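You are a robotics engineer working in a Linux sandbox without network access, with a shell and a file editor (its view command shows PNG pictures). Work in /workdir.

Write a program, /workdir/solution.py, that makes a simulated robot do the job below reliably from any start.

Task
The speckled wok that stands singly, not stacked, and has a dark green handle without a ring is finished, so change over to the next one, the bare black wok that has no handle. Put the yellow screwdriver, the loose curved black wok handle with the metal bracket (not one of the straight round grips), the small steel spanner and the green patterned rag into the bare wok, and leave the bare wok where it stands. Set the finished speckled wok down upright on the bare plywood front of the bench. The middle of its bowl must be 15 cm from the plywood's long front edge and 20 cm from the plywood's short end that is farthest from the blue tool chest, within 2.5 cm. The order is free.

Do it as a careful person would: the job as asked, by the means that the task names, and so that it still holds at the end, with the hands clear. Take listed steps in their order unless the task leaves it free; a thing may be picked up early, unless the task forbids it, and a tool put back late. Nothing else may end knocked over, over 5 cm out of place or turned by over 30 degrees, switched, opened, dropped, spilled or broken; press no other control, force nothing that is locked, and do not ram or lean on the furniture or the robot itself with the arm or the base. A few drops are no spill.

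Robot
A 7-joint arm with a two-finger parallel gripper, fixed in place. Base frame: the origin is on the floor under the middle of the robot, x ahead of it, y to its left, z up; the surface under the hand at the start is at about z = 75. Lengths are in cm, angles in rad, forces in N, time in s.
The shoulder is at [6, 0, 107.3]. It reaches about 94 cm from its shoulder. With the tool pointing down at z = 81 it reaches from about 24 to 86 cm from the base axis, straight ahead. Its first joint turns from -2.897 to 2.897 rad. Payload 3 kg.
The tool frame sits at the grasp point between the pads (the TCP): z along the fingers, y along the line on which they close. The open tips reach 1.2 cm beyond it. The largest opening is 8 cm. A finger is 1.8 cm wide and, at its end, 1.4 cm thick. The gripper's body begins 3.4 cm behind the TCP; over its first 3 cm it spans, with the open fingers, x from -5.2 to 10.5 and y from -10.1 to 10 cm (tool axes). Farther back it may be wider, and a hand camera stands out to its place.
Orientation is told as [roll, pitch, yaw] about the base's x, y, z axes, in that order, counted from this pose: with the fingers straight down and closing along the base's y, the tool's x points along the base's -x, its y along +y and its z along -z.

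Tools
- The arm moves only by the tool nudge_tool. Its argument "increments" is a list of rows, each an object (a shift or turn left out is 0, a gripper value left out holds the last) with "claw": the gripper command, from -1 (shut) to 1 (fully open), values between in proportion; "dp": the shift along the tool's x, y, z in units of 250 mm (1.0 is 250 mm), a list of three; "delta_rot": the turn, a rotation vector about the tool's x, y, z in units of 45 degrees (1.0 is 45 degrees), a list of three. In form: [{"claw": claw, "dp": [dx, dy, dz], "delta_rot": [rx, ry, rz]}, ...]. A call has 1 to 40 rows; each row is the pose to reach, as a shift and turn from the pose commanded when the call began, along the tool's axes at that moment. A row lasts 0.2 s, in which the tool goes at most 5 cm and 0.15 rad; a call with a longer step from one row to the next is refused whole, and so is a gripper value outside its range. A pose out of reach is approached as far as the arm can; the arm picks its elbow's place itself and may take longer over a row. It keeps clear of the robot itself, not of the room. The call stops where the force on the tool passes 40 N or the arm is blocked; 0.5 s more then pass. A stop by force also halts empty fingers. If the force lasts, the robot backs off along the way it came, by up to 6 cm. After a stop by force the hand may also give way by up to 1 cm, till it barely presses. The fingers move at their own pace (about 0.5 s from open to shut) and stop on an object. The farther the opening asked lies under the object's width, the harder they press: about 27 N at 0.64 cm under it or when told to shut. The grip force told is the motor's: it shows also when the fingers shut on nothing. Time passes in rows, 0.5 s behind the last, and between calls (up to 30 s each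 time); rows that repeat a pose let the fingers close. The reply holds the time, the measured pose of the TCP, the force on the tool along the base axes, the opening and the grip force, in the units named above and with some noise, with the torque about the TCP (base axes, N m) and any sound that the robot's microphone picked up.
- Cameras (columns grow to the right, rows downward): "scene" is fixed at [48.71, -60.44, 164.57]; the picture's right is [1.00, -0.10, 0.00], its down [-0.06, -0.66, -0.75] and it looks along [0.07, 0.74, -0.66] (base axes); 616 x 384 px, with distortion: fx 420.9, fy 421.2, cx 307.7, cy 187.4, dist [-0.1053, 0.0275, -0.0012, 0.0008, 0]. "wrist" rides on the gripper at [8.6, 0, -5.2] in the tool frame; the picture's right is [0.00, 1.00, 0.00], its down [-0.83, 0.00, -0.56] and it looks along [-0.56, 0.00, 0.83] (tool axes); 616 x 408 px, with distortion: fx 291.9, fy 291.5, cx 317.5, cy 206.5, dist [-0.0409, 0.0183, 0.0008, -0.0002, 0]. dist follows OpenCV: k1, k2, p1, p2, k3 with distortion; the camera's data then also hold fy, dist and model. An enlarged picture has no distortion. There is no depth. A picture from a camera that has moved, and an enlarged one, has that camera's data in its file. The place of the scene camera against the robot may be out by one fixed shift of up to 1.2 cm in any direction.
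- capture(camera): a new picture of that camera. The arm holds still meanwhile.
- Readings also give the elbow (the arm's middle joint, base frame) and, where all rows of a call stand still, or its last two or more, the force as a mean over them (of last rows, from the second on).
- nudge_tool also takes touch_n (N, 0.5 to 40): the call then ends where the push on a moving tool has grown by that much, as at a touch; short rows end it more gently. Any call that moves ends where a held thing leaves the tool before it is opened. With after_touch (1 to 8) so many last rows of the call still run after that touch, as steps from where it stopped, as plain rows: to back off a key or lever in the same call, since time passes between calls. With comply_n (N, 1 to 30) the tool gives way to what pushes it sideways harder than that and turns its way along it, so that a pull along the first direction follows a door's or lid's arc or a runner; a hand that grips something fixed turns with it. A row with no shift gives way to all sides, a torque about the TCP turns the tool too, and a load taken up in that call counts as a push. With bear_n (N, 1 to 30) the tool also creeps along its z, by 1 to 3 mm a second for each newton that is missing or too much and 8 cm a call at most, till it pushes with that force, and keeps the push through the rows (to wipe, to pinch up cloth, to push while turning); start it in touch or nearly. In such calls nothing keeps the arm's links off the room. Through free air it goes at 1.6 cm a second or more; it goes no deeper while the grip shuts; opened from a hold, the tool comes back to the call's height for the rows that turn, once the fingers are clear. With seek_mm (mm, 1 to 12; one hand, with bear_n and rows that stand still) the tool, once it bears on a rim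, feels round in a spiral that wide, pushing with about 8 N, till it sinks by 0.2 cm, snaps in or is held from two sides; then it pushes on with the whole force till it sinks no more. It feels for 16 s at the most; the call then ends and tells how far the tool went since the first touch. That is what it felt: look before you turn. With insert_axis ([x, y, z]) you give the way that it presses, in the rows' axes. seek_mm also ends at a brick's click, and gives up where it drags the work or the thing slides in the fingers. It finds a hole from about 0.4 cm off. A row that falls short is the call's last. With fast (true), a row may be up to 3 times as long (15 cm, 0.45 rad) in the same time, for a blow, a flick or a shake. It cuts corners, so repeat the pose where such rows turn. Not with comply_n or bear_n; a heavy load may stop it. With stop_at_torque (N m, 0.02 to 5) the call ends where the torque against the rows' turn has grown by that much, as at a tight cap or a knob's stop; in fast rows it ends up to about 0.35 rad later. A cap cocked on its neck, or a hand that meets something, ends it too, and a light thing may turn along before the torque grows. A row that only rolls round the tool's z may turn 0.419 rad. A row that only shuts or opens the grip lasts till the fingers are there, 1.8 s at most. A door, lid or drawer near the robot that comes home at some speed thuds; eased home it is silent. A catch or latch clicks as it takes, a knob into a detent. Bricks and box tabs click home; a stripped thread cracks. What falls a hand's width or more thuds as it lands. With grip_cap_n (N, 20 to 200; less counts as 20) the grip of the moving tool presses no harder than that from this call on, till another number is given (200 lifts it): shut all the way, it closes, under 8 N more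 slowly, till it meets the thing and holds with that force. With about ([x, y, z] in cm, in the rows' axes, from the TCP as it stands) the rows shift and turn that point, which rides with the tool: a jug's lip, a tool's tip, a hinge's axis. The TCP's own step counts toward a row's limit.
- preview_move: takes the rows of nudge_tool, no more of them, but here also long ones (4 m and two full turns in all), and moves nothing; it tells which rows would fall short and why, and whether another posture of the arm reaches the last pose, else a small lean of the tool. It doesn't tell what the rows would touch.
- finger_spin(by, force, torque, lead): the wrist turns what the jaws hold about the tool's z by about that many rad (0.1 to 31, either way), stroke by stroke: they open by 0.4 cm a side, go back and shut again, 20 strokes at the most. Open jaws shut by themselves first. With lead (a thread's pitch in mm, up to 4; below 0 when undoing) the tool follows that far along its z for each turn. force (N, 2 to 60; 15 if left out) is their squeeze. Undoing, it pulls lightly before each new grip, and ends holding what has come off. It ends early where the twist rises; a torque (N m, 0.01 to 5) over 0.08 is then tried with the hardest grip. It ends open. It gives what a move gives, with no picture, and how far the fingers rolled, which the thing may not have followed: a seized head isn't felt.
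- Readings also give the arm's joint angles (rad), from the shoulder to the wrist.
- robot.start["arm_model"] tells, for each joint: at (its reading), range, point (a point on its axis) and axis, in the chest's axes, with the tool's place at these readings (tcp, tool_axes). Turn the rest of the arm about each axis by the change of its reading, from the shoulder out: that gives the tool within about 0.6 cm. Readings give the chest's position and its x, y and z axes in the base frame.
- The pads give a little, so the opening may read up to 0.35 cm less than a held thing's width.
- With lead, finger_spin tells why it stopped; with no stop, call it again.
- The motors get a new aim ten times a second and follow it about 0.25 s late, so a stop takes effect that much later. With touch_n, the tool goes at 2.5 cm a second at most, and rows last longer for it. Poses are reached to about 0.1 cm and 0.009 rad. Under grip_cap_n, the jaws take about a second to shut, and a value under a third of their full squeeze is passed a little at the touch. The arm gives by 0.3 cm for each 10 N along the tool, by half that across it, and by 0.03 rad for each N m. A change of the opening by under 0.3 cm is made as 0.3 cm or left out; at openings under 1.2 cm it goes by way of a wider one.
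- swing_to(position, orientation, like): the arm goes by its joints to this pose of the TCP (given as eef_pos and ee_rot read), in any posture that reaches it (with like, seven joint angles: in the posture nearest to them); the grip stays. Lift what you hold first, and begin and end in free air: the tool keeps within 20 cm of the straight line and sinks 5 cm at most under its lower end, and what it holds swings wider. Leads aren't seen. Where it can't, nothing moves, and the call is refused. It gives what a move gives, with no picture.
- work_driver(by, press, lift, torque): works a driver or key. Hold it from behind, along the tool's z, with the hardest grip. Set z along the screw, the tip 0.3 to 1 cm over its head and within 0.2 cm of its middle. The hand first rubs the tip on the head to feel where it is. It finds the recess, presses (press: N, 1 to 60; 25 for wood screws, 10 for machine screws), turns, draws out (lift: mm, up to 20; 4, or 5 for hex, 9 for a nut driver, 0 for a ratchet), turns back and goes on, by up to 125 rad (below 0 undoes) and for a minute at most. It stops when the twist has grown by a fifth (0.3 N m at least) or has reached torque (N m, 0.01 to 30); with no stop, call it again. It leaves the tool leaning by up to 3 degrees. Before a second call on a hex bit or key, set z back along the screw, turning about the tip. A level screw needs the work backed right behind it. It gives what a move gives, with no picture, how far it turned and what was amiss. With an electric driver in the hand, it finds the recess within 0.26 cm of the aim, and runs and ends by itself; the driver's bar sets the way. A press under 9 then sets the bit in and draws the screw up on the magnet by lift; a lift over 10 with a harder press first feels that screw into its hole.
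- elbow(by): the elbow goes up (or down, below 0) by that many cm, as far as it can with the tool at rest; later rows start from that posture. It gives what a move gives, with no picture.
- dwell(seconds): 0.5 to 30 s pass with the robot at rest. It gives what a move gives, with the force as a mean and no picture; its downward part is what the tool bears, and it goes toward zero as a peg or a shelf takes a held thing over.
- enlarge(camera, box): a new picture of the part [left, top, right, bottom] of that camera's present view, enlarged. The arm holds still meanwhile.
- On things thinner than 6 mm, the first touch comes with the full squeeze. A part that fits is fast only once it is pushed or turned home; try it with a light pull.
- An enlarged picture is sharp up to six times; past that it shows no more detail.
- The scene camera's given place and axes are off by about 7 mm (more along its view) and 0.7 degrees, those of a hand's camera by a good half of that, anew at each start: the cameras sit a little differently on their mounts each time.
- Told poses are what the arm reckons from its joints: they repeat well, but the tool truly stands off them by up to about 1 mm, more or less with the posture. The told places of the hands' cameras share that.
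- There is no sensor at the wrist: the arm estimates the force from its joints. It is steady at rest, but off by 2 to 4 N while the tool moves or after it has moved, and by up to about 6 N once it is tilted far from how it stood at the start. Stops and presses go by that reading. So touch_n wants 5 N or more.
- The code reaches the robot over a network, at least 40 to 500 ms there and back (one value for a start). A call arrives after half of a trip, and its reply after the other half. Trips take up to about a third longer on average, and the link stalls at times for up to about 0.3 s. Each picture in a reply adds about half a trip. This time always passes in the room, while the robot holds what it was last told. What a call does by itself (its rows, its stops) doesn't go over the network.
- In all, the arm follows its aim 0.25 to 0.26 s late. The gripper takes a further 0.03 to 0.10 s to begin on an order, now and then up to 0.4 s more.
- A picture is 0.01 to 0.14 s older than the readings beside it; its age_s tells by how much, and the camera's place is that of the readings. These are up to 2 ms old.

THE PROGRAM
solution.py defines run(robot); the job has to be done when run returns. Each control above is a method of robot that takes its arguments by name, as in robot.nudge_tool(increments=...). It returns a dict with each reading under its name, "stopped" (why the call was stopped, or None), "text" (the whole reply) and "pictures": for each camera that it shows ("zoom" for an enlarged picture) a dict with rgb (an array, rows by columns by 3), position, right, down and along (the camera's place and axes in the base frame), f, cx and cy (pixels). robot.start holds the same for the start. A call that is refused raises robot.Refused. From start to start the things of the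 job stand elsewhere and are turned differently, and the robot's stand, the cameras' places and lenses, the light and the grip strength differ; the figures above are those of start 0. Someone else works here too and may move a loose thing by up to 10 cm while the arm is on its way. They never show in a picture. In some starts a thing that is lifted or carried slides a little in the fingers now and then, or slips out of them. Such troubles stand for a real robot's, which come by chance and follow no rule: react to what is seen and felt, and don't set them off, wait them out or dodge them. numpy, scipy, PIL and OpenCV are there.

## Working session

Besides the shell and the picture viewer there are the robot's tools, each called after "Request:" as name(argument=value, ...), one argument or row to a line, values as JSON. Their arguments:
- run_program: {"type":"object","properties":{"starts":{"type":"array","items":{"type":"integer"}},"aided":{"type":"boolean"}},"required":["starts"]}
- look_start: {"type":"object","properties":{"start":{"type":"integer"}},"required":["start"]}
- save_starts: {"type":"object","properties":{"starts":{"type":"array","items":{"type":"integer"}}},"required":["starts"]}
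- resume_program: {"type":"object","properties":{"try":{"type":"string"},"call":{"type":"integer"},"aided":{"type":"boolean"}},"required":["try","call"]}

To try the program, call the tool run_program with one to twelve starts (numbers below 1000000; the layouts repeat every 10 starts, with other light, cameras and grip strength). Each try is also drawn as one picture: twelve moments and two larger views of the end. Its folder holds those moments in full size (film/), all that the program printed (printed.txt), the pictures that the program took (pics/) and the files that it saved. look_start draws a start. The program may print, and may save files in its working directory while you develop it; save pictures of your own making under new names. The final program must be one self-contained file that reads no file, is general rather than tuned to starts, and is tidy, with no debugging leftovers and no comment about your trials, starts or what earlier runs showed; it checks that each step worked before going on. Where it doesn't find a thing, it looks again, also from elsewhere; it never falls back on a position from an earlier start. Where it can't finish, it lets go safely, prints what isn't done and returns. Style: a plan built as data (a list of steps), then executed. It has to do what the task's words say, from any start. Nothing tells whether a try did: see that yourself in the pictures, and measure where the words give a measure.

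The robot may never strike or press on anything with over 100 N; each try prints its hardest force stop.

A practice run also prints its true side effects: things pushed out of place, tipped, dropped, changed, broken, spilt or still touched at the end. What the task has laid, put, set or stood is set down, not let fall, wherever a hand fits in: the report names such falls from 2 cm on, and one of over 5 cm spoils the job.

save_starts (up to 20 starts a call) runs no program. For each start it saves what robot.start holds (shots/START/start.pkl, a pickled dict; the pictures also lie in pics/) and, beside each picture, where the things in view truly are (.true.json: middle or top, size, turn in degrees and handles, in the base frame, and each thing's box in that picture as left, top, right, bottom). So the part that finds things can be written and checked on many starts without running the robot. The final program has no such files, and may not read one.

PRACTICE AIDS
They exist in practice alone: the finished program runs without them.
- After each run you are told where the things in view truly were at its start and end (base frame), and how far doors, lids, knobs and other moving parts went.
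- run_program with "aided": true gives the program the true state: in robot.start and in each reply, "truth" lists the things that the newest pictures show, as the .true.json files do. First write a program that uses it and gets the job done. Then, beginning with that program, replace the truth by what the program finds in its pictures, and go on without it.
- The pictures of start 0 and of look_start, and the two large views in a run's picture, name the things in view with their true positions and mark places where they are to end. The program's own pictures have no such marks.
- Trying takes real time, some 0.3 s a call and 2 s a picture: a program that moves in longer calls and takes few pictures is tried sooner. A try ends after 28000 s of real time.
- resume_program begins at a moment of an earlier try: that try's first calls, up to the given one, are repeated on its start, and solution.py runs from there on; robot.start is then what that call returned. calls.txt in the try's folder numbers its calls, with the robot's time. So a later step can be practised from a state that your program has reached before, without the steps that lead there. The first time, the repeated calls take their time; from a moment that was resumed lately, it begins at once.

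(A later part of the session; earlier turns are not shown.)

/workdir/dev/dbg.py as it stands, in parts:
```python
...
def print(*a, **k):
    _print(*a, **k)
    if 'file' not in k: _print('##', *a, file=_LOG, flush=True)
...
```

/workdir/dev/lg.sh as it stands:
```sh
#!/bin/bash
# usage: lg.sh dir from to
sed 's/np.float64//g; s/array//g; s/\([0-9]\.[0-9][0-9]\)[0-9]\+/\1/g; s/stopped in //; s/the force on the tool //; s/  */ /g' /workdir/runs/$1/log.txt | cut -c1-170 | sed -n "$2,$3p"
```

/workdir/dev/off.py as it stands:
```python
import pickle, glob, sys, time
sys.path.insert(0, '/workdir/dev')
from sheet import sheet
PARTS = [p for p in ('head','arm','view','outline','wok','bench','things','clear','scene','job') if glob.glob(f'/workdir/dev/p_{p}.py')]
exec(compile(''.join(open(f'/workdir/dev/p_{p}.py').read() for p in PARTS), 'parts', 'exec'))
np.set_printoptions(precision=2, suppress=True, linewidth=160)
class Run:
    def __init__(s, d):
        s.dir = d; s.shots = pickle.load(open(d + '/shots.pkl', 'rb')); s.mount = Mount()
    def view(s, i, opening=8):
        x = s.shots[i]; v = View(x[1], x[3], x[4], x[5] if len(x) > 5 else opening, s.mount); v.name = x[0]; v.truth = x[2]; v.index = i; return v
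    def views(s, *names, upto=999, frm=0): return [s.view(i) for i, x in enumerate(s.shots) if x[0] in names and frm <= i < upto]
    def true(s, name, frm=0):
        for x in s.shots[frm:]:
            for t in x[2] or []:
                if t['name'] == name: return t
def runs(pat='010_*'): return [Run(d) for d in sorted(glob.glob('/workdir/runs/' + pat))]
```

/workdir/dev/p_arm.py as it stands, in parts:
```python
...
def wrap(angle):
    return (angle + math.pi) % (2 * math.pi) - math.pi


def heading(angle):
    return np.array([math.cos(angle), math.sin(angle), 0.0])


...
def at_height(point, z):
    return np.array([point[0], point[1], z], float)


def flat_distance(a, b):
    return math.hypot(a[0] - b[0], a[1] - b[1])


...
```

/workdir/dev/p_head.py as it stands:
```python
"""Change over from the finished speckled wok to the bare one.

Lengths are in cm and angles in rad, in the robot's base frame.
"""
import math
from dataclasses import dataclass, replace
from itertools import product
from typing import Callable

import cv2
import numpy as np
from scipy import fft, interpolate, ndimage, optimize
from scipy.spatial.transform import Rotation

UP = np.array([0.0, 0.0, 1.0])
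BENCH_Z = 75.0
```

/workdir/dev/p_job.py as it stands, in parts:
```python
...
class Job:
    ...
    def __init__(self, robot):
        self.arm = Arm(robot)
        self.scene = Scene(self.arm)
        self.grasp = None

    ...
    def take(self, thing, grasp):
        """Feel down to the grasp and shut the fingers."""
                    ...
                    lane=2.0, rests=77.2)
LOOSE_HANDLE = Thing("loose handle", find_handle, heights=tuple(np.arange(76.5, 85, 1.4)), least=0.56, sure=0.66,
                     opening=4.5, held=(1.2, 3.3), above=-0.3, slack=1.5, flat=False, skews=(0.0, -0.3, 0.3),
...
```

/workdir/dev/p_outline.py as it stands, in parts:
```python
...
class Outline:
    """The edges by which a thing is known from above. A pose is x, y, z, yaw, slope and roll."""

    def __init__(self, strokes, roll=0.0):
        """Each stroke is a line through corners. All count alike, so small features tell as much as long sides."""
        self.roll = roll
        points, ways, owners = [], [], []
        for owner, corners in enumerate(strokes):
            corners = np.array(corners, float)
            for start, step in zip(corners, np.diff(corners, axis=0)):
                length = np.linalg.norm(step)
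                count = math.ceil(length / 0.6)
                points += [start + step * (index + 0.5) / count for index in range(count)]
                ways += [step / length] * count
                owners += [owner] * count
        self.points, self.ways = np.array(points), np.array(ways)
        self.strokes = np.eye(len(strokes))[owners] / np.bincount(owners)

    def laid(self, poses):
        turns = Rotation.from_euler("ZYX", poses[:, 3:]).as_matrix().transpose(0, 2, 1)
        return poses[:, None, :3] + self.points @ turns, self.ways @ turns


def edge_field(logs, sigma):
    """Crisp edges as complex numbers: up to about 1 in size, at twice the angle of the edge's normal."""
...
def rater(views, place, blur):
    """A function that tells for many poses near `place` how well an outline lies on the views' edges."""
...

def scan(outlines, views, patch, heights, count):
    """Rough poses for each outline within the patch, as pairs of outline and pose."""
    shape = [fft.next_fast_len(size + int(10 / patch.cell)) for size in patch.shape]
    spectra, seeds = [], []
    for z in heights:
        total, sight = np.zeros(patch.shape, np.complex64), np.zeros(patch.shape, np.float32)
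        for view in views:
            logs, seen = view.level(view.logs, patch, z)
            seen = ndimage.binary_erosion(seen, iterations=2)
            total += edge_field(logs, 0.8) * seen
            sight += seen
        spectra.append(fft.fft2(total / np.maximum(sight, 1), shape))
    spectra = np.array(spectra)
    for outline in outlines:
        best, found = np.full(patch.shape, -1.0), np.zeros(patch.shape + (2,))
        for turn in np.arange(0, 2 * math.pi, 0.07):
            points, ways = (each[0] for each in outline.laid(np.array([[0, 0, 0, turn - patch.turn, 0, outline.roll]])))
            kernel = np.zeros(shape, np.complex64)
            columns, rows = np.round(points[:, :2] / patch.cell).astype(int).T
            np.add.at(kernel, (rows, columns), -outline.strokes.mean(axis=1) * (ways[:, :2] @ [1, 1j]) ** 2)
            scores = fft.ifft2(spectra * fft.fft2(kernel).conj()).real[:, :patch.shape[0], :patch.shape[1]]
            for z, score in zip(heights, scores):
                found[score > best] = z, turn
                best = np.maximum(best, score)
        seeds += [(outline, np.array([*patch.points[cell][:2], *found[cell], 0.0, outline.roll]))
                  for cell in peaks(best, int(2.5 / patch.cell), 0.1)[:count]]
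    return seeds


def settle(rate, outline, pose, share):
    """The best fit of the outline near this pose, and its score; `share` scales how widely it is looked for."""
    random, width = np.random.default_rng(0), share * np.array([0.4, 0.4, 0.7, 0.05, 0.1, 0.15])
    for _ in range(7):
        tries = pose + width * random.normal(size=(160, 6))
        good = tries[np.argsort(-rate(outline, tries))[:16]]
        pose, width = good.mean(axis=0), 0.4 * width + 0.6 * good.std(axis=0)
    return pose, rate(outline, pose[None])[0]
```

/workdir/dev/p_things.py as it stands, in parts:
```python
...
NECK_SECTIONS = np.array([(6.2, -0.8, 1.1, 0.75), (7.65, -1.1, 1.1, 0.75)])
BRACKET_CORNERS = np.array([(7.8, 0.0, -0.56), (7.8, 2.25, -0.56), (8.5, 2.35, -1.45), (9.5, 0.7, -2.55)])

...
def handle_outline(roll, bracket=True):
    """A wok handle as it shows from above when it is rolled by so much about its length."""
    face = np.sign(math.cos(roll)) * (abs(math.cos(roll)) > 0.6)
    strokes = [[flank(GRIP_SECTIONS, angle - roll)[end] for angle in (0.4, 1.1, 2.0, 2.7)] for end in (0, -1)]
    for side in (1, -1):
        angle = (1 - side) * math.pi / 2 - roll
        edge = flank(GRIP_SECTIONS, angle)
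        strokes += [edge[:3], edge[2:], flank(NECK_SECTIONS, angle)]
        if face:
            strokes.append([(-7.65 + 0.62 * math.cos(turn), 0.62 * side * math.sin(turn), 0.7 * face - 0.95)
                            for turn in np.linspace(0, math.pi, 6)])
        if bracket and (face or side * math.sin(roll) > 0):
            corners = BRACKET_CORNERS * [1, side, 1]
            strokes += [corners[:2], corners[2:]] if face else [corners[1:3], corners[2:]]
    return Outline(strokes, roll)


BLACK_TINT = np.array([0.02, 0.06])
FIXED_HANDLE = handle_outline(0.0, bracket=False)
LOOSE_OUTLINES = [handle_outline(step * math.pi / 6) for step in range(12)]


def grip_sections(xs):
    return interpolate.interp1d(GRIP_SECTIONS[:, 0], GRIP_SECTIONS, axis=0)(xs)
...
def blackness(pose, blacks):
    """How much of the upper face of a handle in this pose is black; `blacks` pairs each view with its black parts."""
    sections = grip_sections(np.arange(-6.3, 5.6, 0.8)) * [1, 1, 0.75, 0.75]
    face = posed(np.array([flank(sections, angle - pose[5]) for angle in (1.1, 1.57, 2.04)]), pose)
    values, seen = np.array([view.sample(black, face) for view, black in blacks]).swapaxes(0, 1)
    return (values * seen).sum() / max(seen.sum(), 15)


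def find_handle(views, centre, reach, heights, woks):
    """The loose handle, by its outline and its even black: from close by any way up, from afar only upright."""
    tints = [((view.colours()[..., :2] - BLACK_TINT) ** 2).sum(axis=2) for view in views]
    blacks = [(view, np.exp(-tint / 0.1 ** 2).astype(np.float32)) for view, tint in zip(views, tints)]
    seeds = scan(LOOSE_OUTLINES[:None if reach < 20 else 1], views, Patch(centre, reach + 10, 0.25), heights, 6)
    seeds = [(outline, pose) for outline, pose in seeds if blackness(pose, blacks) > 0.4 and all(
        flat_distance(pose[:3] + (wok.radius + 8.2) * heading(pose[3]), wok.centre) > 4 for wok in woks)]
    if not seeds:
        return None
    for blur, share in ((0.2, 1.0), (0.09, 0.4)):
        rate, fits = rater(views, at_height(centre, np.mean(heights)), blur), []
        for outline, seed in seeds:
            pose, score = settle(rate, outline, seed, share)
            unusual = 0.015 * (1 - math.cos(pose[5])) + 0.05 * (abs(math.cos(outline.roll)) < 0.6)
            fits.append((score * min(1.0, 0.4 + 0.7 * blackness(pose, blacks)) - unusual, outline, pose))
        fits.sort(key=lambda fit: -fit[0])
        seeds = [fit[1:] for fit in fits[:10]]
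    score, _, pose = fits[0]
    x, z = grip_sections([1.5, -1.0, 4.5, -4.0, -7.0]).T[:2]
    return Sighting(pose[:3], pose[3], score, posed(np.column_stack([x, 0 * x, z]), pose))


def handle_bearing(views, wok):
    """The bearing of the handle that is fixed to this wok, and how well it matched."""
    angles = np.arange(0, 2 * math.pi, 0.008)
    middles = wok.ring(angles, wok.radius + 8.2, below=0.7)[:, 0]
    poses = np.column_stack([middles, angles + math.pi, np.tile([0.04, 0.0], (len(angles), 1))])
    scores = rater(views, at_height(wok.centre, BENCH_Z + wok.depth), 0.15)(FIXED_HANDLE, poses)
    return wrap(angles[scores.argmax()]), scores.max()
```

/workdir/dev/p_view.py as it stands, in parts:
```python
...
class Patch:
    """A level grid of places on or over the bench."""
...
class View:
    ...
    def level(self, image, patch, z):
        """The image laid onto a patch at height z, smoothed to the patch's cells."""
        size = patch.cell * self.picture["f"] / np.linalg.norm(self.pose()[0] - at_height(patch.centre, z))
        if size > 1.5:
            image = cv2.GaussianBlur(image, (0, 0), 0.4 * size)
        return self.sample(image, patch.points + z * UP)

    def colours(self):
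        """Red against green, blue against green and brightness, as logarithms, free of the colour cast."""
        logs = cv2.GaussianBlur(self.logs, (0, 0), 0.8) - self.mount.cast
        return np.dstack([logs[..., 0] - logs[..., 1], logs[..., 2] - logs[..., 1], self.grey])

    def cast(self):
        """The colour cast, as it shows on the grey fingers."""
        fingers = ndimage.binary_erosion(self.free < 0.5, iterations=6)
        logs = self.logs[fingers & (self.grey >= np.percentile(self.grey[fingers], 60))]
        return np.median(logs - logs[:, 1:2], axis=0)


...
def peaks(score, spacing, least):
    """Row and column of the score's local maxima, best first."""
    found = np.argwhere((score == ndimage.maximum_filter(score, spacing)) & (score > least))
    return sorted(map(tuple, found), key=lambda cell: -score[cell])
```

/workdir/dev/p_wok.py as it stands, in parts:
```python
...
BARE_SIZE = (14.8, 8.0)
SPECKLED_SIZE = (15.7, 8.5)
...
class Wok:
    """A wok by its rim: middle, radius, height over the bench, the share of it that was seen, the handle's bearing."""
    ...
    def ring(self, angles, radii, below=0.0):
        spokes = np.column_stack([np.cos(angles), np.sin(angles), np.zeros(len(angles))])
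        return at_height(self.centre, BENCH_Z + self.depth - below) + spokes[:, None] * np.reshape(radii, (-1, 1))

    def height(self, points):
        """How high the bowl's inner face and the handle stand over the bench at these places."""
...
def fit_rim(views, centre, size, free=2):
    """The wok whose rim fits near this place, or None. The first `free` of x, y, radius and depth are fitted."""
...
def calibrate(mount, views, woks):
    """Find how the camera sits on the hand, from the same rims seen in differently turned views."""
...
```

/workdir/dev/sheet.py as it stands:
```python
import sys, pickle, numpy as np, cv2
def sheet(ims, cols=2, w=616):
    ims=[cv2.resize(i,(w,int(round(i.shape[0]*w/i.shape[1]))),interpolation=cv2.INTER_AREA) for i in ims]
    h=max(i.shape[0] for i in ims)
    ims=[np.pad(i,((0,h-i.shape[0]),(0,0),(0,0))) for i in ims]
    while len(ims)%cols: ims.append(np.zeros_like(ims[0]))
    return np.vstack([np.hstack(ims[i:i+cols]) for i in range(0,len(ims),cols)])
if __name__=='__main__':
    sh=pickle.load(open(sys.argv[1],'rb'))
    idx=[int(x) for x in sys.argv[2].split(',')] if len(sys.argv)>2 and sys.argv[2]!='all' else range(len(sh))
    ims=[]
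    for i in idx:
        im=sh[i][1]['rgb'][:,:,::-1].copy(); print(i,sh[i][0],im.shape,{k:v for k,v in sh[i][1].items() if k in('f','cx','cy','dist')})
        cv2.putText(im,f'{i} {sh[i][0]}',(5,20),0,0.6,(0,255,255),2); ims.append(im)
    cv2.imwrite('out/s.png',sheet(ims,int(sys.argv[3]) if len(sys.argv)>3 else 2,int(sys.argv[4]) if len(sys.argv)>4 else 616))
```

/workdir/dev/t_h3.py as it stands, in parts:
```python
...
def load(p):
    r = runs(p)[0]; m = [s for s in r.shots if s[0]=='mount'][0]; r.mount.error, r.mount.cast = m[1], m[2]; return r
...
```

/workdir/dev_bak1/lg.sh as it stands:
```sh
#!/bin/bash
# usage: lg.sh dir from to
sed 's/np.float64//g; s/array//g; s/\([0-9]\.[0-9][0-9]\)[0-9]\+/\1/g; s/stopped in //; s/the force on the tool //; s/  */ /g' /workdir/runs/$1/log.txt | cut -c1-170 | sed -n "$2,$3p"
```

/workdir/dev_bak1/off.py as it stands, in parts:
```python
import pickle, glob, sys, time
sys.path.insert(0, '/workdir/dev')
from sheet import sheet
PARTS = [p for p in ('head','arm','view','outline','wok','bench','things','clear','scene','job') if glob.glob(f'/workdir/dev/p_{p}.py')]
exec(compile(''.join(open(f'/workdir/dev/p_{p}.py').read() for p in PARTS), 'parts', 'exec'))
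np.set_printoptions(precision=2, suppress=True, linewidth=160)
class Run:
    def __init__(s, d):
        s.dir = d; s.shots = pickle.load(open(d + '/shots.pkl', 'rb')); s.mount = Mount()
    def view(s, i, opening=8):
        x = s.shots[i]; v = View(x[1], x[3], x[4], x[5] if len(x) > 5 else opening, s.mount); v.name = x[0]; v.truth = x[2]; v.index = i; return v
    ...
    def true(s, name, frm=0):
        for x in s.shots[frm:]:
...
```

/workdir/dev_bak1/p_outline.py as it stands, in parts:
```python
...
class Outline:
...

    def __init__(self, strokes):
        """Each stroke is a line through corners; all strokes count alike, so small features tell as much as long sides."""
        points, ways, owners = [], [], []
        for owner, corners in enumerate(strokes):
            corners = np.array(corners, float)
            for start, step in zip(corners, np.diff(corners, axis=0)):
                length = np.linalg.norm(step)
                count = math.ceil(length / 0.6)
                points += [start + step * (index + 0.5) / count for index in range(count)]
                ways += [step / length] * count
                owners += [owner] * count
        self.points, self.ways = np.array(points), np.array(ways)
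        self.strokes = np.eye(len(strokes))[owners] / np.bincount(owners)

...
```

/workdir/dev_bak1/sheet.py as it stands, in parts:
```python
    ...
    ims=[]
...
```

```bash
cd /workdir; a=$(grep -n "done: put the screwdriver" runs/013_start1/log.txt | cut -d: -f1); dev/lg.sh 013_start1 $((a+20)) $((a+100)) | grep -v "^shot" | cut -c1-130
```

```text
 t 168.7 [ 32.86 59.32 115.66] [1.79 0.15 0. ] F [1.1, 0.8, -0.2] o 7.98 0.2 
 MOVED speckled wok [45.2, 66.1, 79.4] [35.7, 61.8, 79.4] -27.0
 t 171.7 [ 27.98 61.38 115.75] [ 0.58 0.15 -0.01] F [2.0, 1.1, 0.4] o 7.98 0.1 
 find_again W([35.7 61.74] r15.8 d8.5 s1.00) 0.0s
 find_again W([35.7 61.74] r15.8 d8.5 s1.00) 0.1s
 handle_bearing ((2.67), (0.57)) 0.1s
 t 175.4 [14.96 72.32 95.15] [2.67 0.3 0. ] F [-0.7, -0.7, 0.7] o 7.98 0.1 
 t 176.7 [14.96 72.31 95.14] [2.67 0.3 0. ] F [-0.9, -0.7, 0.8] o 5.48 0.1 
 t 178.3 [17.25 71.08 86.55] [ 2.67 0.3 -0. ] F [-0.1, -1.3, -1.8] o 5.48 0.0 
 t 182.2 [18.82 70.3 80.83] [2.67 0.3 0. ] F [0.1, -1.1, 1.0] o 5.48 0.0 
 t 184.1 [18.87 70.31 80.54] [2.67 0.27 0. ] F [0.1, -1.0, -2.5] o 0.65 34.4 
 t 186.3 [18.66 70.36 84.25] [2.67 0.33 0. ] F [0.4, -0.9, -9.7] o 0.64 35.0 
 t 191.0 [-1.07 59.3 83.98] [2.68 0.3 0. ] F [-1.1, -1.1, -9.5] o 0.64 34.1 
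 t 193.7 [-1.2 59.49 80.74] [2.68 0.3 0. ] F [2.1, -0.9, -8.6] o 0.64 35.1 
 t 195.2 [-1.16 59.47 80.76] [2.67 0.3 0. ] F [0.2, -0.5, -0.3] o 5.52 0.0 
 t 196.7 [-1.95 59.81 83.59] [2.67 0.3 0. ] F [1.4, -1.0, -1.0] o 5.52 0.0 
 t 198.1 [-4.86 61.32 94.14] [2.67 0.3 0. ] F [0.6, -1.9, -1.2] o 5.52 0.0 
 t 199.2 [-4.92 61.25 98.02] [2.67 0.3 0. ] F [-0.3, -0.5, -0.3] o 5.52 0.0 
 t 200.5 [-4.92 61.28 97.98] [2.67 0.3 0. ] F [-1.3, -0.8, 0.5] o 8.0 0.0 
 t 202.4 [ 13.49 49.04 115.75] [2.08 0.15 0. ] F [-1.0, 0.7, -2.2] o 8.0 0.1 
 MOVED speckled wok [35.7, 61.8, 79.4] [16.4, 51.4, 79.4] -27.0
 t 205.3 [ 8.22 49.54 115.75] [ 0.87 0.15 -0. ] F [1.5, 2.1, -1.1] o 8.0 0.1 
 find_again W([16.33 51.41] r15.8 d8.5 s1.00) 0.0s
 find_again None 0.0s
 handle_bearing ((2.67), (0.55)) 0.1s
## done: set the speckled wok on the plywood
 find loose handle [72.21 43.15 79.43] yaw 0.83 score 0.44 5.2s
 t 214.5 [ 68.75 44.49 103.43] [-0.36 0.06 0. ] F [-0.7, 1.0, 1.3] o 8.0 0.0 
 TRUE [65.8, 48.2, 80.2] [[66.7, 48.8, 81.8]] -133.0 14
 t 218.3 [ 71.98 39.58 103.44] [1.52 0.06 0. ] F [1.1, -0.6, -0.6] o 8.0 0.1 
 TRUE [65.8, 48.2, 80.2] [[66.7, 48.8, 81.8]] -133.0 14
 find loose handle [65.51 48.06 80.04] yaw -2.34 score 0.60 7.0s
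 t 226.7 [ 65.79 46.46 104.26] [ 1.78 0.15 -0. ] F [2.0, -0.9, -1.3] o 8.0 0.0 
 TRUE [65.8, 48.2, 80.2] [[66.7, 48.8, 81.8]] -133.0 14
 t 230.8 [ 63.9 48.82 104.23] [-0.42 0.15 0. ] F [2.5, 0.0, 0.3] o 8.0 0.0 
 TRUE [65.8, 48.2, 80.2] [[66.7, 48.8, 81.8]] -133.0 14
 find loose handle [65.87 47.74 81.85] yaw -2.34 score 0.61 8.1s
 t 242.2 [ 45.98 48.68 102.14] [-0.24 0.15 -0. ] F [2.2, 0.1, -0.6] o 8.0 0.0 
 TRUE [65.8, 48.2, 80.2] [[66.7, 48.8, 81.8]] -133.0 14
 t 246.2 [ 48.31 46.68 102.14] [ 1.96 0.15 -0. ] F [2.7, -0.4, -0.4] o 8.0 0.0 
 TRUE [65.8, 48.2, 80.2] [[66.7, 48.8, 81.8]] -133.0 14
 find loose handle [65.62 47.7 81.73] yaw -2.33 score 0.71 7.5s
 t 256.4 [ 66. 46.02 105.84] [ 1.78 0.15 -0. ] F [0.6, -0.6, 0.0] o 8.0 0.1 
 TRUE [65.8, 48.2, 80.2] [[66.7, 48.8, 81.8]] -133.0 14
 t 260.6 [ 64.1 48.43 105.97] [-0.43 0.15 0. ] F [1.2, 0.5, -0.3] o 8.0 0.0 
 TRUE [65.8, 48.2, 80.2] [[66.7, 48.8, 81.8]] -133.0 14
 find loose handle [65.75 47.79 81.99] yaw -2.35 score 0.70 12.2s
 find_again W([45.14 22.31] r14.8 d8.0 s0.89) 0.0s
 grasp [64.7 46.73 81.59] along 1.5 skew -3.14 pitch 0.0 gap 2.0
 t 275.9 [64.69 46.74 93.01] [ 0.79 -0. -0. ] F [0.3, -1.1, -0.6] o 8.0 0.1 
 t 277.2 [64.68 46.74 93.01] [ 0.79 -0. -0. ] F [0.4, -1.1, -0.5] o 4.5 0.0 
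 t 278.3 [64.68 46.74 88.55] [ 0.79 -0. -0. ] F [2.9, -0.9, -1.4] o 4.5 0.0 
 TRUE [65.8, 48.2, 80.2] [[66.7, 48.8, 81.8]] -133.0 14
 find loose handle [65.63 47.87 81.67] yaw -2.35 score 0.74 2.3s
 t 284.0 [64.73 46.74 84.07] [0.79 0. 0.01] F [0.5, -1.6, 0.0] o 4.5 0.1 
 t 286.9 [64.7 46.72 81.68] [ 0.79 0.01 -0. ] F [-0.3, -0.9, 0.8] o 4.5 0.0 
 t 288.8 [64.7 46.72 81.66] [ 0.79 0. -0. ] F [-0.4, -1.0, 0.9] o 2.6 34.9 
 t 290.7 [64.69 46.67 89.93] [ 0.79 0.01 -0. ] F [1.4, -0.6, -2.9] o 2.6 35.1 
 t 294.1 [42.91 23.31 89.86] [ 0.79 -0. 0. ] F [1.3, -0.5, -1.0] o 2.6 34.8 
 TRUE [44.1, 24.8, 88.4] [[44.9, 25.3, 90.0]] -133.0 13
 find_again W([44.86 22.26] r14.8 d8.0 s0.87) 0.0s
 t 295.4 [42.59 23.24 90.04] [ 0.79 -0. 0. ] F [3.8, -0.3, 0.2] o 2.6 35.1 
 t 299.7 [42.63 23.18 83.35] [ 0.79 -0. 0. ] F [2.3, 0.4, -2.2] o 2.6 34.7 
 t 304.3 [42.52 23.19 79.14] [ 0.78 -0. 0. ] row 20: changed by as much as was ask F [0.0, -0.7, 0.1] o 2.6 35.0 
 t 305.8 [42.53 23.19 79.15] [ 0.78 0. -0. ] F [1.1, 0.5, -1.0] o 4.2 0.1 
 t 307.3 [42.57 23.22 82.14] [ 0.78 0. -0. ] F [0.5, -0.1, -2.1] o 4.2 0.1 
```

View /workdir/runs/013_start1/film.png

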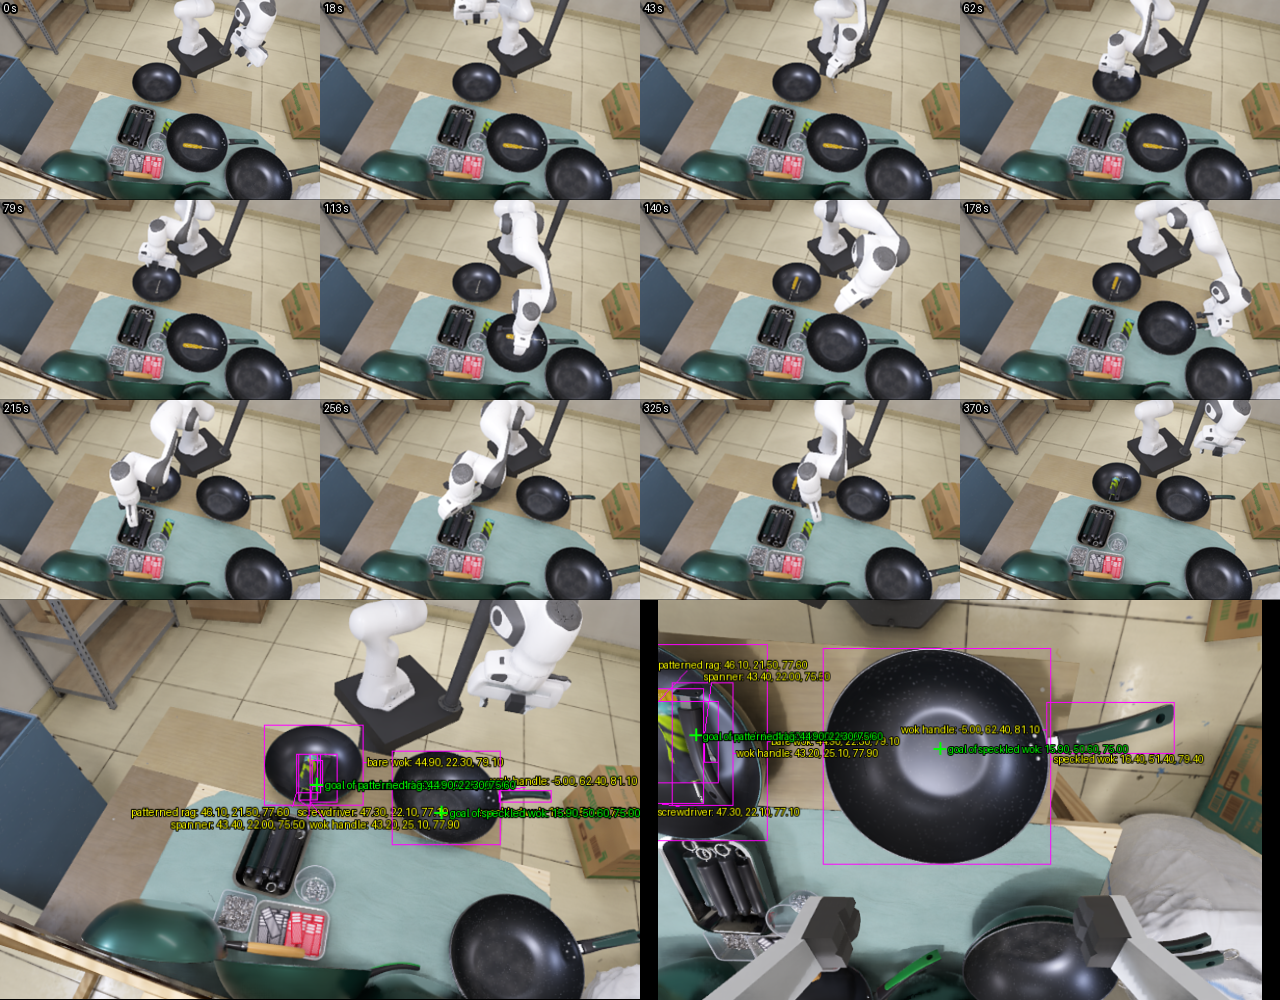

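```bash
cd /workdir
sed -n 1,22p dev/t_bench.py; python3 - <<'E'
import pickle
for d in ('010_start2','013_start1'):
    sh=pickle.load(open(f'/workdir/runs/{d}/shots.pkl','rb'))
    print([(i,' '.join(s[0].split()[-3:-2]) or s[0]) for i,s in enumerate(sh)])
E
```

```text
from off import *
def prep(r):
    sw = r.views('sweep'); patch = Patch((50, 0), (60, 110), 0.6)
    allv = r.views('sweep','end','chest','woks')
    woks = [fit_rim(allv, r.true(n)['centre'], s)[0] for n, s in (('bare wok', BARE_SIZE), ('speckled wok', SPECKLED_SIZE))]
    calibrate(r.mount, allv, woks); r.mount.cast = np.median([v.cast() for v in sw], axis=0)
    t = r.true('plywood bench front'); r.U = heading(math.radians(t['yaw'])); r.V = np.cross(UP, r.U); r.o = at_height(t['top'], 0)
    r.woks = woks; r.allv = allv; r.patch = patch
if __name__ == '__main__':
  ims = []
  for r in runs():
    prep(r)
    m, back = find_seam(r.allv, r.patch); along = np.cross(back, UP); foot = m - (m @ along) * along
    print(r.dir[-7:], r.mount.cast, 'seam v', round((m - r.o) @ r.V, 2), 'angle', round(math.degrees(wrap(bearing(back) - bearing(r.V))), 2), chest_side(r.allv, foot, along), chest_side(r.views('sweep'), foot, along))
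    for v in r.views('chest'):
        red, blue, _ = cv2.split(cv2.blur(v.colours(), (5, 5))); p=ndimage.binary_erosion((red < -0.14) & (blue > 0.08) & (v.free > 0.5), iterations=6); print('  blue', p.sum(), np.median(red[p]), np.median(blue[p]))
    print('  others', [int(ndimage.binary_erosion((lambda c:(c[...,0] < -0.14) & (c[...,1] > 0.08))(cv2.blur(v.colours(), (5, 5))) & (v.free > 0.5), iterations=6).sum()) for v in r.allv])
    s = foot - 13*back
    d = find_edge(r.allv, r.woks, s, -along, 80, 22); end = s - d*along
    s2 = end + 20*along; d2 = find_edge(r.allv, r.woks, s2, -back, 35, 34); goal = s2 - (d2 - 15)*back
    print('  goal', (goal - r.o) @ r.U, (goal - r.o) @ r.V)
[(0, 'sweep'), (1, 'sweep'), (2, 'sweep'), (3, 'end'), (4, 'end'), (5, 'chest'), (6, 'woks'), (7, 'woks'), (8, 'spanner'), (9, 'spannerz'), (10, 'spanner'), (11, 'spannerz'), (12, 'spanner hover'), (13, 'spanner pre'), (14, 'spanner shut'), (15, 'spanner lifted'), (16, 'spanner over'), (17, 'spanner placed'), (18, 'screwdriver'), (19, 'screwdriverz'), (20, 'screwdriver'), (21, 'screwdriverz'), (22, 'screwdriver hover'), (23, 'screwdriver pre'), (24, 'screwdriver shut'), (25, 'screwdriver lifted'), (26, 'screwdriver over'), (27, 'screwdriver placed'), (28, 'wok'), (29, 'wok'), (30, 'rim hover'), (31, 'wok2'), (32, 'handle hover'), (33, 'handle pre'), (34, 'wok shut'), (35, 'wok up'), (36, 'wok over'), (37, 'wok'), (38, 'wok'), (39, 'wok handle'), (40, 'wok handlez'), (41, 'wok handle'), (42, 'wok handlez'), (43, 'wok handle'), (44, 'wok handlez'), (45, 'wok'), (46, 'wok'), (47, 'wok'), (48, 'wok'), (49, 'wok'), (50, 'wok'), (51, 'patterned rag'), (52, 'patterned ragz'), (53, 'patterned rag'), (54, 'patterned ragz'), (55, 'patterned'), (56, 'patterned'), (57, 'patterned'), (58, 'patterned'),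 (59, 'patterned'), (60, 'patterned'), (61, 'final')]
[(0, 'survey'), (1, 'survey'), (2, 'survey'), (3, 'survey'), (4, 'survey'), (5, 'survey'), (6, 'survey'), (7, 'survey'), (8, 'find_goal'), (9, 'find_goal'), (10, 'mount'), (11, 'sight'), (12, 'sight'), (13, 'execute'), (14, 'put_in'), (15, 'execute'), (16, 'sight'), (17, 'sight'), (18, 'execute'), (19, 'put_in'), (20, 'execute'), (21, 'find_finished'), (22, 'find_finished'), (23, 'move_wok'), (24, 'find_finished'), (25, 'find_finished'), (26, 'move_wok'), (27, 'find_finished'), (28, 'find_finished'), (29, 'sight'), (30, 'sight'), (31, 'sight'), (32, 'sight'), (33, 'sight'), (34, 'sight'), (35, 'sight'), (36, 'sight'), (37, 'execute'), (38, 'put_in'), (39, 'execute'), (40, 'sight'), (41, 'sight'), (42, 'execute'), (43, 'put_in'), (44, 'execute'), (45, 'find_finished'), (46, 'find_finished')]
```

```bash
cd /workdir; cat >> dev/off.py <<'E'
def load(p):
    r = runs(p)[0]; m = [s for s in r.shots if s[0] == 'mount']
    if m: r.mount.error, r.mount.cast = m[0][1], m[0][2]
    else:
        allv = r.views('sweep', 'end', 'chest', 'woks')
        woks = [fit_rim(allv, np.array(r.true(n)['centre']), s) for n, s in (('bare wok', BARE_SIZE), ('speckled wok', SPECKLED_SIZE))]
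        calibrate(r.mount, allv, woks); r.mount.cast = np.median([v.cast() for v in r.views('sweep')], axis=0)
    return r
def loose(v):
    ws = [w for w in v.truth if w['name'].endswith('wok')]
    c = [t for t in v.truth if t['name'] == 'wok handle' and not (abs(t['centre'][2] - 81.1) < 0.15 and t['tilt'] == 12)]
    return c[0] if c else None
E
cat > dev/t_hb.py <<'E'
exec(open('dev/off.py').read())
for p,idx in (('013_*',(21,22)),('013_*',(27,28)),('013_*',tuple(range(10))),('010_start2',(28,29)),('010_start7',(28,29)),('010_start4',tuple(range(8)))):
    r=load(p); vs=[r.view(i) for i in idx]; t=[t for v in vs for t in v.truth if t['name']=='speckled wok'][0]
    w=fit_rim(vs,np.array(t['centre']),SPECKLED_SIZE); h,sc=handle_bearing(vs,w)
    pose=np.array([*w.ring([h],w.radius+8.2,0.7)[0,0],h+math.pi,0.04,0]); rate=rater(vs,pose[:3],0.15)
    for k in range(2): pose,s=settle(rate,FIXED_HANDLE,pose,0.6)
    b=fit_rim(vs,np.array(r.true('bare wok')['centre']),BARE_SIZE)
    print(p,round(sc,2),'->',round(s,2),'out',round(flat_distance(pose,w.centre)-w.radius,2),'below',round(83.5-pose[2],2),pose[4:], 'bare',b and round(handle_bearing(vs,b)[1],2))
E
python3 dev/t_hb.py
```

```text
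013_* 0.62 -> 0.69 out 8.15 below 0.98 [0.06 0.1 ] bare 0.24
013_* 0.59 -> 0.7 out 8.52 below 0.62 [-0.05  0.09] bare 0.26
013_* 0.48 -> 0.66 out 8.09 below 0.53 [ 0.02 -0.02] bare 0.23
010_start2 0.59 -> 0.73 out 8.37 below 0.4 [-0.07  0.01] bare 0.24
010_start7 0.54 -> 0.67 out 8.43 below 0.4 [-0.06  0.03] bare 0.26
010_start4 0.52 -> 0.68 out 8.42 below 0.47 [-0.05  0.01] bare 0.2
```

```bash
cd /workdir; sed -i 's/wok.ring(angles, wok.radius + 8.2, below=0.7)/wok.ring(angles, wok.radius + 8.35, below=0.5)/; s/np.tile(\[0.04, 0.0\]/np.tile([-0.04, 0.0]/' dev/p_things.py; python3 dev/t_hb.py | cut -c1-20
cat > dev/t_h6.py <<'E'
exec(open('dev/off.py').read())
import multiprocessing as mp
H=tuple(np.arange(76.5,85,1.4))
CASES=[('013_*',range(10)),('011_*',range(10)),('012_*',range(10)),('010_start2',range(8)),('010_start7',range(8)),('010_start4',range(8)),('010_start6',range(8))]
if 'close' in sys.argv: CASES=[('013_*',(29,30)),('013_*',(31,32)),('013_*',(33,34)),('013_*',(35,36)),('011_*',(54,55)),('011_*',(57,58)),('011_*',(59,60)),('012_*',(23,24)),('012_*',(26,27)),('010_start2',(39,41)),('010_start7',(39,41)),('013_*',(39,))]
def one(c):
    r=load(c[0]); vs=[r.view(i) for i in c[1]]; t=[loose(v) for v in vs if loose(v)]
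    t=t[0] if t else {'centre':r.true('wok handle')['centre']}
    far=len(vs)>5; c0=np.array(t['centre'])
    ws=[Wok(np.array(r.true('speckled wok')['centre']),15.7,8.5)]
    t0=time.time(); s=find_handle(vs,c0+([-8,-5,0] if far else [1,1,0]),42 if far else 15,H,ws)
    d=lambda p: flat_distance(p,c0)
    fits=globals().get('FITS',[])
    return f"{c[0]} {list(c[1])[:2]} off {d(s.place):.1f} z {s.place[2]:.1f} score {s.score:.2f} {time.time()-t0:.0f}s | near "+' '.join(f'{f[0]:.2f}@{math.degrees(wrap(f[2][5])):.0f}' for f in fits if d(f[2])<2)[:40]+' | far '+' '.join(f'{f[0]:.2f}' for f in fits if d(f[2])>=2)[:15]
if __name__=='__main__':
    with mp.Pool(2) as p:
        for l in p.map(one,CASES): print(l)
E
cat >> dev/off.py <<'E'
cv2.setNumThreads(1)
E
sed -i 's/^exec(compile(\(.*\), .parts., .exec.))$/exec(compile((\1).replace("    score, _, pose = fits[0]", "    score, _, pose = fits[0]; globals()[\\"FITS\\"] = fits"), "parts", "exec"))/' dev/off.py; python3 dev/t_h6.py; python3 dev/t_h6.py close
```

```text
013_* 0.64 -> 0.69 o
013_* 0.69 -> 0.7 ou
013_* 0.61 -> 0.66 o
010_start2 0.7 -> 0.
010_start7 0.62 -> 0
010_start4 0.66 -> 0
013_* [29, 30] off 0.4 z 81.9 score 0.70 9s | near 0.70@-1 0.60@-177 0.59@165 0.58@2 0.57@- | far 0.58 0.56 0.55 
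013_* [31, 32] off 0.5 z 81.9 score 0.61 7s | near 0.61@-23 | far 0.52 0.50 0.49 
013_* [33, 34] off 8.6 z 75.8 score 0.55 8s | near 0.53@-3 | far 0.55 0.55 0.54 
013_* [35, 36] off 0.4 z 82.0 score 0.70 8s | near 0.70@-8 0.65@2 0.64@-21 0.62@162 0.59@16 | far 0.59 0.50 0.50 
011_* [54, 55] off 0.4 z 82.0 score 0.72 7s | near 0.72@-8 0.70@-12 0.63@166 0.63@6 0.60@-1 | far 0.56 0.55 0.53 
011_* [57, 58] off 0.9 z 79.7 score 0.65 8s | near 0.65@-136 0.54@-143 0.51@61 | far 0.57 0.54 0.50 
011_* [59, 60] off 1.2 z 79.5 score 0.65 7s | near 0.65@-135 0.54@7 0.51@-138 0.49@-50 0.48 | far 0.54 0.50 0.47 
012_* [23, 24] off 0.6 z 81.4 score 0.65 8s | near 0.65@-12 0.63@-21 0.62@5 0.56@-175 0.52@ | far 0.54 0.52 0.43 
012_* [26, 27] off 0.8 z 80.2 score 0.67 8s | near 0.67@-25 0.60@1 0.59@-137 0.56@-166 0.55 | far 0.53 0.53 0.49 
010_start2 [39, 41] off 0.4 z 82.1 score 0.72 8s | near 0.72@-10 0.67@-26 0.64@160 0.63@3 0.61@1 | far 0.59 0.58 0.54 
010_start7 [39, 41] off 0.4 z 82.3 score 0.72 7s | near 0.72@-10 0.69@-13 0.65@165 0.63@2 0.62@1 | far 0.57 0.51 0.48 
013_* [39] off 0.6 z 79.6 score 0.81 7s | near 0.81@-8 0.81@-14 0.78@-2 0.72@-173 0.69@ | far 0.63 0.57 0.52 multiprocessing.pool.RemoteTraceback: 
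"""
Traceback (most recent call last):
  File "/workdir/dev/t_h6.py", line 7, in one
    r=load(c[0]); vs=[r.view(i) for i in c[1]]; t=[loose(v) for v in vs if loose(v)]
                      ~~~~~~^^^
  File "<string>", line 11, in view
IndexError: tuple index out of range
"""

The above exception was the direct cause of the following exception:

Traceback (most recent call last):
  File "/workdir/dev/t_h6.py", line 17, in <module>
    for l in p.map(one,CASES): print(l)
             ~~~~~^^^^^^^^^^^
IndexError: tuple index out of range
```

```bash
cd /workdir; python3 - <<'E'
p='dev/p_outline.py'; s=open(p).read()
a=s.index('def scan('); b=s.index('def settle(')
s=s[:a]+'''def edge_spectra(views, patch, heights):
    """The Fourier transforms of the views' mean edges on the patch at each height."""
    shape, spectra = [fft.next_fast_len(size + int(10 / patch.cell)) for size in patch.shape], []
    for z in heights:
        total, sight = np.zeros(patch.shape, np.complex64), np.zeros(patch.shape, np.float32)
        for view in views:
            logs, seen = view.level(view.logs, patch, z)
            seen = ndimage.binary_erosion(seen, iterations=2)
            total += edge_field(logs, 0.8) * seen
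            sight += seen
        spectra.append(fft.fft2(total / np.maximum(sight, 1.3), shape))
    return np.array(spectra)


def scan(outline, roll, spectra, patch, heights):
    """Rough poses of the outline within the patch, best first."""
    best, found = np.full(patch.shape, -1.0), np.zeros(patch.shape + (2,))
    for turn in np.arange(0, 2 * math.pi, 0.07):
        points, ways = (each[0] for each in outline.laid(np.array([[0, 0, 0, turn - patch.turn, 0, roll]])))
        kernel = np.zeros(spectra.shape[1:], np.complex64)
        columns, rows = np.round(points[:, :2] / patch.cell).astype(int).T
        weights = outline.strokes.mean(axis=1) + 1 / len(points)
        np.add.at(kernel, (rows, columns), -weights * (ways[:, :2] @ [1, 1j]) ** 2)
        scores = fft.ifft2(spectra * fft.fft2(kernel).conj()).real[:, :patch.shape[0], :patch.shape[1]]
        better = scores.max(axis=0) > best
        best[better] = scores[:, better].max(axis=0)
        found[better, 0], found[better, 1] = np.take(heights, scores[:, better].argmax(axis=0)), turn
    return [np.array([*patch.points[cell][:2], *found[cell], 0.0, roll])
            for cell in peaks(best, int(2.0 / patch.cell), 0.2)[:60]]


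'''+s[b:]
s=s.replace("def __init__(self, strokes, roll=0.0):","def __init__(self, strokes):").replace("        self.roll = roll\n","")
open(p,'w').write(s)
p='dev/p_things.py'; s=open(p).read()
s=s.replace("return Outline(strokes, roll)","return Outline(strokes)")
s=s.replace("(abs(math.cos(roll)) > 0.6)","(abs(math.cos(roll)) > 0.45)")
s=s.replace('''BLACK_TINT = np.array([0.02, 0.06])
FIXED_HANDLE = handle_outline(0.0, bracket=False)
LOOSE_OUTLINES = [handle_outline(step * math.pi / 6) for step in range(12)]


''','')
s=s.replace("BRACKET_CORNERS = ","BLACK_TINT = np.array([0.02, 0.06])\nBRACKET_CORNERS = ",1)
s=s.replace("(FIXED_HANDLE, poses)","(handle_outline(0.0, bracket=False), poses)")
a=s.index("    seeds = scan(LOOSE"); b=s.index("    score, _, pose = fits[0]")
s=s[:a]+'''    patch, seeds = Patch(centre, reach + 8, 0.27), []
    spectra = edge_spectra(views, patch, heights)

    def plausible(pose):
        return blackness(pose, blacks) > 0.5 and all(
            flat_distance(pose[:3] + (wok.radius + 8.35) * heading(pose[3]), wok.centre) > 4 for wok in woks)

    for roll in np.arange(8 if reach < 20 else 1) * math.pi / 4:
        found = filter(plausible, scan(handle_outline(roll), roll, spectra, patch, heights))
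        seeds += islice(found, 4 if roll else 12)
    if not seeds:
        return None
    for blur, share, kept in ((0.2, 1.0, 12), (0.12, 0.6, 5), (0.09, 0.3, 1)):
        rate, fits = rater(views, at_height(centre, np.mean(heights)), blur), []
        for seed in seeds:
            pose, score = settle(rate, handle_outline(seed[5]), seed, share)
            unusual = 0.015 * (1 - math.cos(pose[5])) + 0.05 * (abs(math.cos(seed[5])) < 0.45)
            fits.append((score * min(1.0, 0.4 + 0.7 * blackness(pose, blacks)) - unusual, pose))
        fits.sort(key=lambda fit: -fit[0])
        seeds = [pose for _, pose in fits[:kept]]
'''+s[b:].replace("score, _, pose = fits[0]","score, pose = fits[0]")
open(p,'w').write(s)
p='dev/p_head.py'; s=open(p).read(); s=s.replace('import product','import islice, product'); open(p,'w').write(s)
p='dev/p_job.py'; s=open(p).read(); s=s.replace('np.arange(76.5, 85, 1.4)','np.arange(76.4, 84.5, 0.8)'); open(p,'w').write(s)
p='dev/off.py'; s=open(p).read(); s=s.replace('    score, _, pose = fits[0]','    score, pose = fits[0]'); open(p,'w').write(s)
p='dev/t_h6.py'; s=open(p).read(); s=s.replace('f[2]','f[1]').replace('np.arange(76.5,85,1.4)','np.arange(76.4,84.5,0.8)').replace("('012_*',range(10))","('012_*',range(9))"); open(p,'w').write(s)
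E
python3 dev/t_h6.py 2>&1 | tail -8; python3 dev/t_h6.py close
```

```text
013_* [0, 1] off 0.4 z 81.6 score 0.65 11s | near 0.65@-5 | far 0.47 0.44 0.43 
011_* [0, 1] off 0.4 z 81.6 score 0.66 10s | near 0.66@-5 | far 0.46 0.44 0.44 
012_* [0, 1] off 0.3 z 81.7 score 0.66 9s | near 0.66@-4 | far 0.48 0.44 0.41 
010_start2 [0, 1] off 1.0 z 81.5 score 0.47 8s | near 0.47@-13 | far 0.46 0.43 0.43 
010_start7 [0, 1] off 1.0 z 81.6 score 0.47 9s | near 0.47@-9 | far 0.46 0.44 0.42 
010_start4 [0, 1] off 0.8 z 82.0 score 0.46 9s | near 0.46@35 | far 0.46 0.44 0.43 
010_start6 [0, 1] off 5.9 z 79.4 score 0.49 8s | near  | far 0.49 0.46 0.46 
013_* [29, 30] off 0.4 z 81.9 score 0.70 7s | near 0.70@-3 0.62@172 0.59@-41 | far 0.57 0.57
013_* [31, 32] off 0.4 z 81.9 score 0.69 6s | near 0.69@-5 0.64@-14 0.54@-147 | far 0.55 0.54
013_* [33, 34] off 0.9 z 82.0 score 0.61 6s | near 0.61@-28 | far 0.60 0.53 0.52 
013_* [35, 36] off 0.4 z 81.9 score 0.70 6s | near 0.70@-6 0.68@-13 0.61@162 0.56@-148 | far 0.54
011_* [54, 55] off 0.4 z 81.9 score 0.73 6s | near 0.73@-5 0.72@-9 0.65@161 0.60@-165 | far 0.56
011_* [57, 58] off 6.5 z 76.9 score 0.55 6s | near 0.54@18 0.53@-139 | far 0.55 0.53 0.52
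011_* [59, 60] off 2.0 z 76.5 score 0.56 7s | near 0.56@-125 | far 0.53 0.51 0.50 
012_* [23, 24] off 0.7 z 80.9 score 0.64 6s | near 0.64@-33 0.63@-15 0.55@-173 | far 0.49 0.40
012_* [26, 27] off 0.8 z 80.2 score 0.67 6s | near 0.67@-25 0.67@-25 0.55@-117 | far 0.54 0.54
010_start2 [39, 41] off 0.3 z 82.0 score 0.73 6s | near 0.73@-7 0.67@-27 0.64@166 0.61@-161 | far 0.56
010_start7 [39, 41] off 0.4 z 82.1 score 0.73 6s | near 0.73@-6 0.67@-21 0.64@169 0.60@-161 | far 0.56
013_* [39] off 0.6 z 79.6 score 0.82 5s | near 0.82@-10 0.82@-8 0.78@2 0.72@-173 0.63@- | far 
```

```bash
cd /workdir; cat > dev/t_h7.py <<'E'
exec(open('dev/off.py').read())
H=tuple(np.arange(76.4,84.5,0.8))
for p,idx,tp in (('011_*',(57,58),[64.88,46.13,79.7,-130,3,-136]),('011_*',(59,60),[65.06,45.9,79.47,-131,2,-135]),('013_*',(33,34),[65.76,47.77,81.98,-135,1,-6])):
    r=load(p); vs=[r.view(i) for i in idx]; tp=np.array(tp,float); tp[3:]=np.radians(tp[3:])
    blacks=[(v,np.exp(-((v.colours()[...,:2]-BLACK_TINT)**2).sum(2)/0.01).astype(np.float32)) for v in vs]
    patch=Patch(tp[:3]+[1,1,0],23,0.27); sp=edge_spectra(vs,patch,H)
    print(p,idx,'true scores',[round(rater(vs,tp[:3],b)(handle_outline(tp[5]),tp[None])[0],2) for b in (0.3,0.2,0.12,0.09)],'black',round(blackness(tp,blacks),2))
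    roll=round(tp[5]/(math.pi/4))*math.pi/4
    seeds=[s for s in scan(handle_outline(roll),roll,sp,patch,H) if blackness(s,blacks)>0.5]
    for k,s in enumerate(seeds[:14]):
        if flat_distance(s,tp)<3:
            out=[]; q=s
            for b,sh in ((0.2,1),(0.12,.6),(.09,.3)):
                q,sc=settle(rater(vs,tp[:3],b),handle_outline(q[5]),q,sh); out.append(round(sc,2))
            print('  rank',k,s[:3]-tp[:3],round(math.degrees(wrap(s[3]-tp[3]))),out,q[:3]-tp[:3],np.degrees([wrap(a) for a in q[3:]-tp[3:]]).round())
E
python3 dev/t_h7.py | sed 's/np.float64//g'
```

```text
011_* (57, 58) true scores [(0.43), (0.49), (0.51), (0.49)] black 0.98
  rank 1 [-0.08 -0.35 -0.1 ] -1 [(0.53), (0.57), (0.56)] [ 0.12  0.02 -0.1 ] [-1.  2. -3.]
  rank 8 [ 1.27  2.62 -0.1 ] 174 [(0.36), (0.39), (0.38)] [2.14 2.65 0.51] [169.  -4.  -2.]
  rank 9 [ 0.46 -1.43 -3.3 ] -1 [(0.48), (0.57), (0.57)] [ 0.85 -1.21 -3.33] [-2. -3. 34.]
  rank 11 [ 2.62 -0.08  0.7 ] 170 [(0.41), (0.45), (0.46)] [ 2.06 -0.13  0.5 ] [172.  -2.  21.]
011_* (59, 60) true scores [(0.39), (0.44), (0.44), (0.43)] black 0.95
  rank 0 [-1.16  0.19 -0.67] -4 [(0.5), (0.49), (0.41)] [-0.78  0.25 -0.72] [-4.  8. 10.]
  rank 3 [-0.89 -1.43 -3.07] -4 [(0.52), (0.56), (0.58)] [-0.77 -0.85 -3.04] [  1. -20.  10.]
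  rank 7 [ 0.46  2.08 -0.67] 0 [(0.52), (0.54), (0.53)] [ 0.41  1.52 -0.99] [ 1. -8. 17.]
  rank 11 [ 1.81 -1.16 -2.27] 179 [(0.39), (0.46), (0.46)] [ 2.52 -1.67 -2.81] [-180.  -12.  -12.]
013_* (33, 34) true scores [(0.43), (0.5), (0.46), (0.43)] black 0.86
  rank 2 [ 0.73 -2.78  0.02] -177 [(0.57), (0.55), (0.55)] [ 0.43 -2.98  0.26] [-176.   -7.   21.]
  rank 10 [ 1.    0.19 -3.98] 0 [(0.51), (0.51), (0.5)] [ 0.9   0.26 -3.3 ] [-1. -1. 13.]
```

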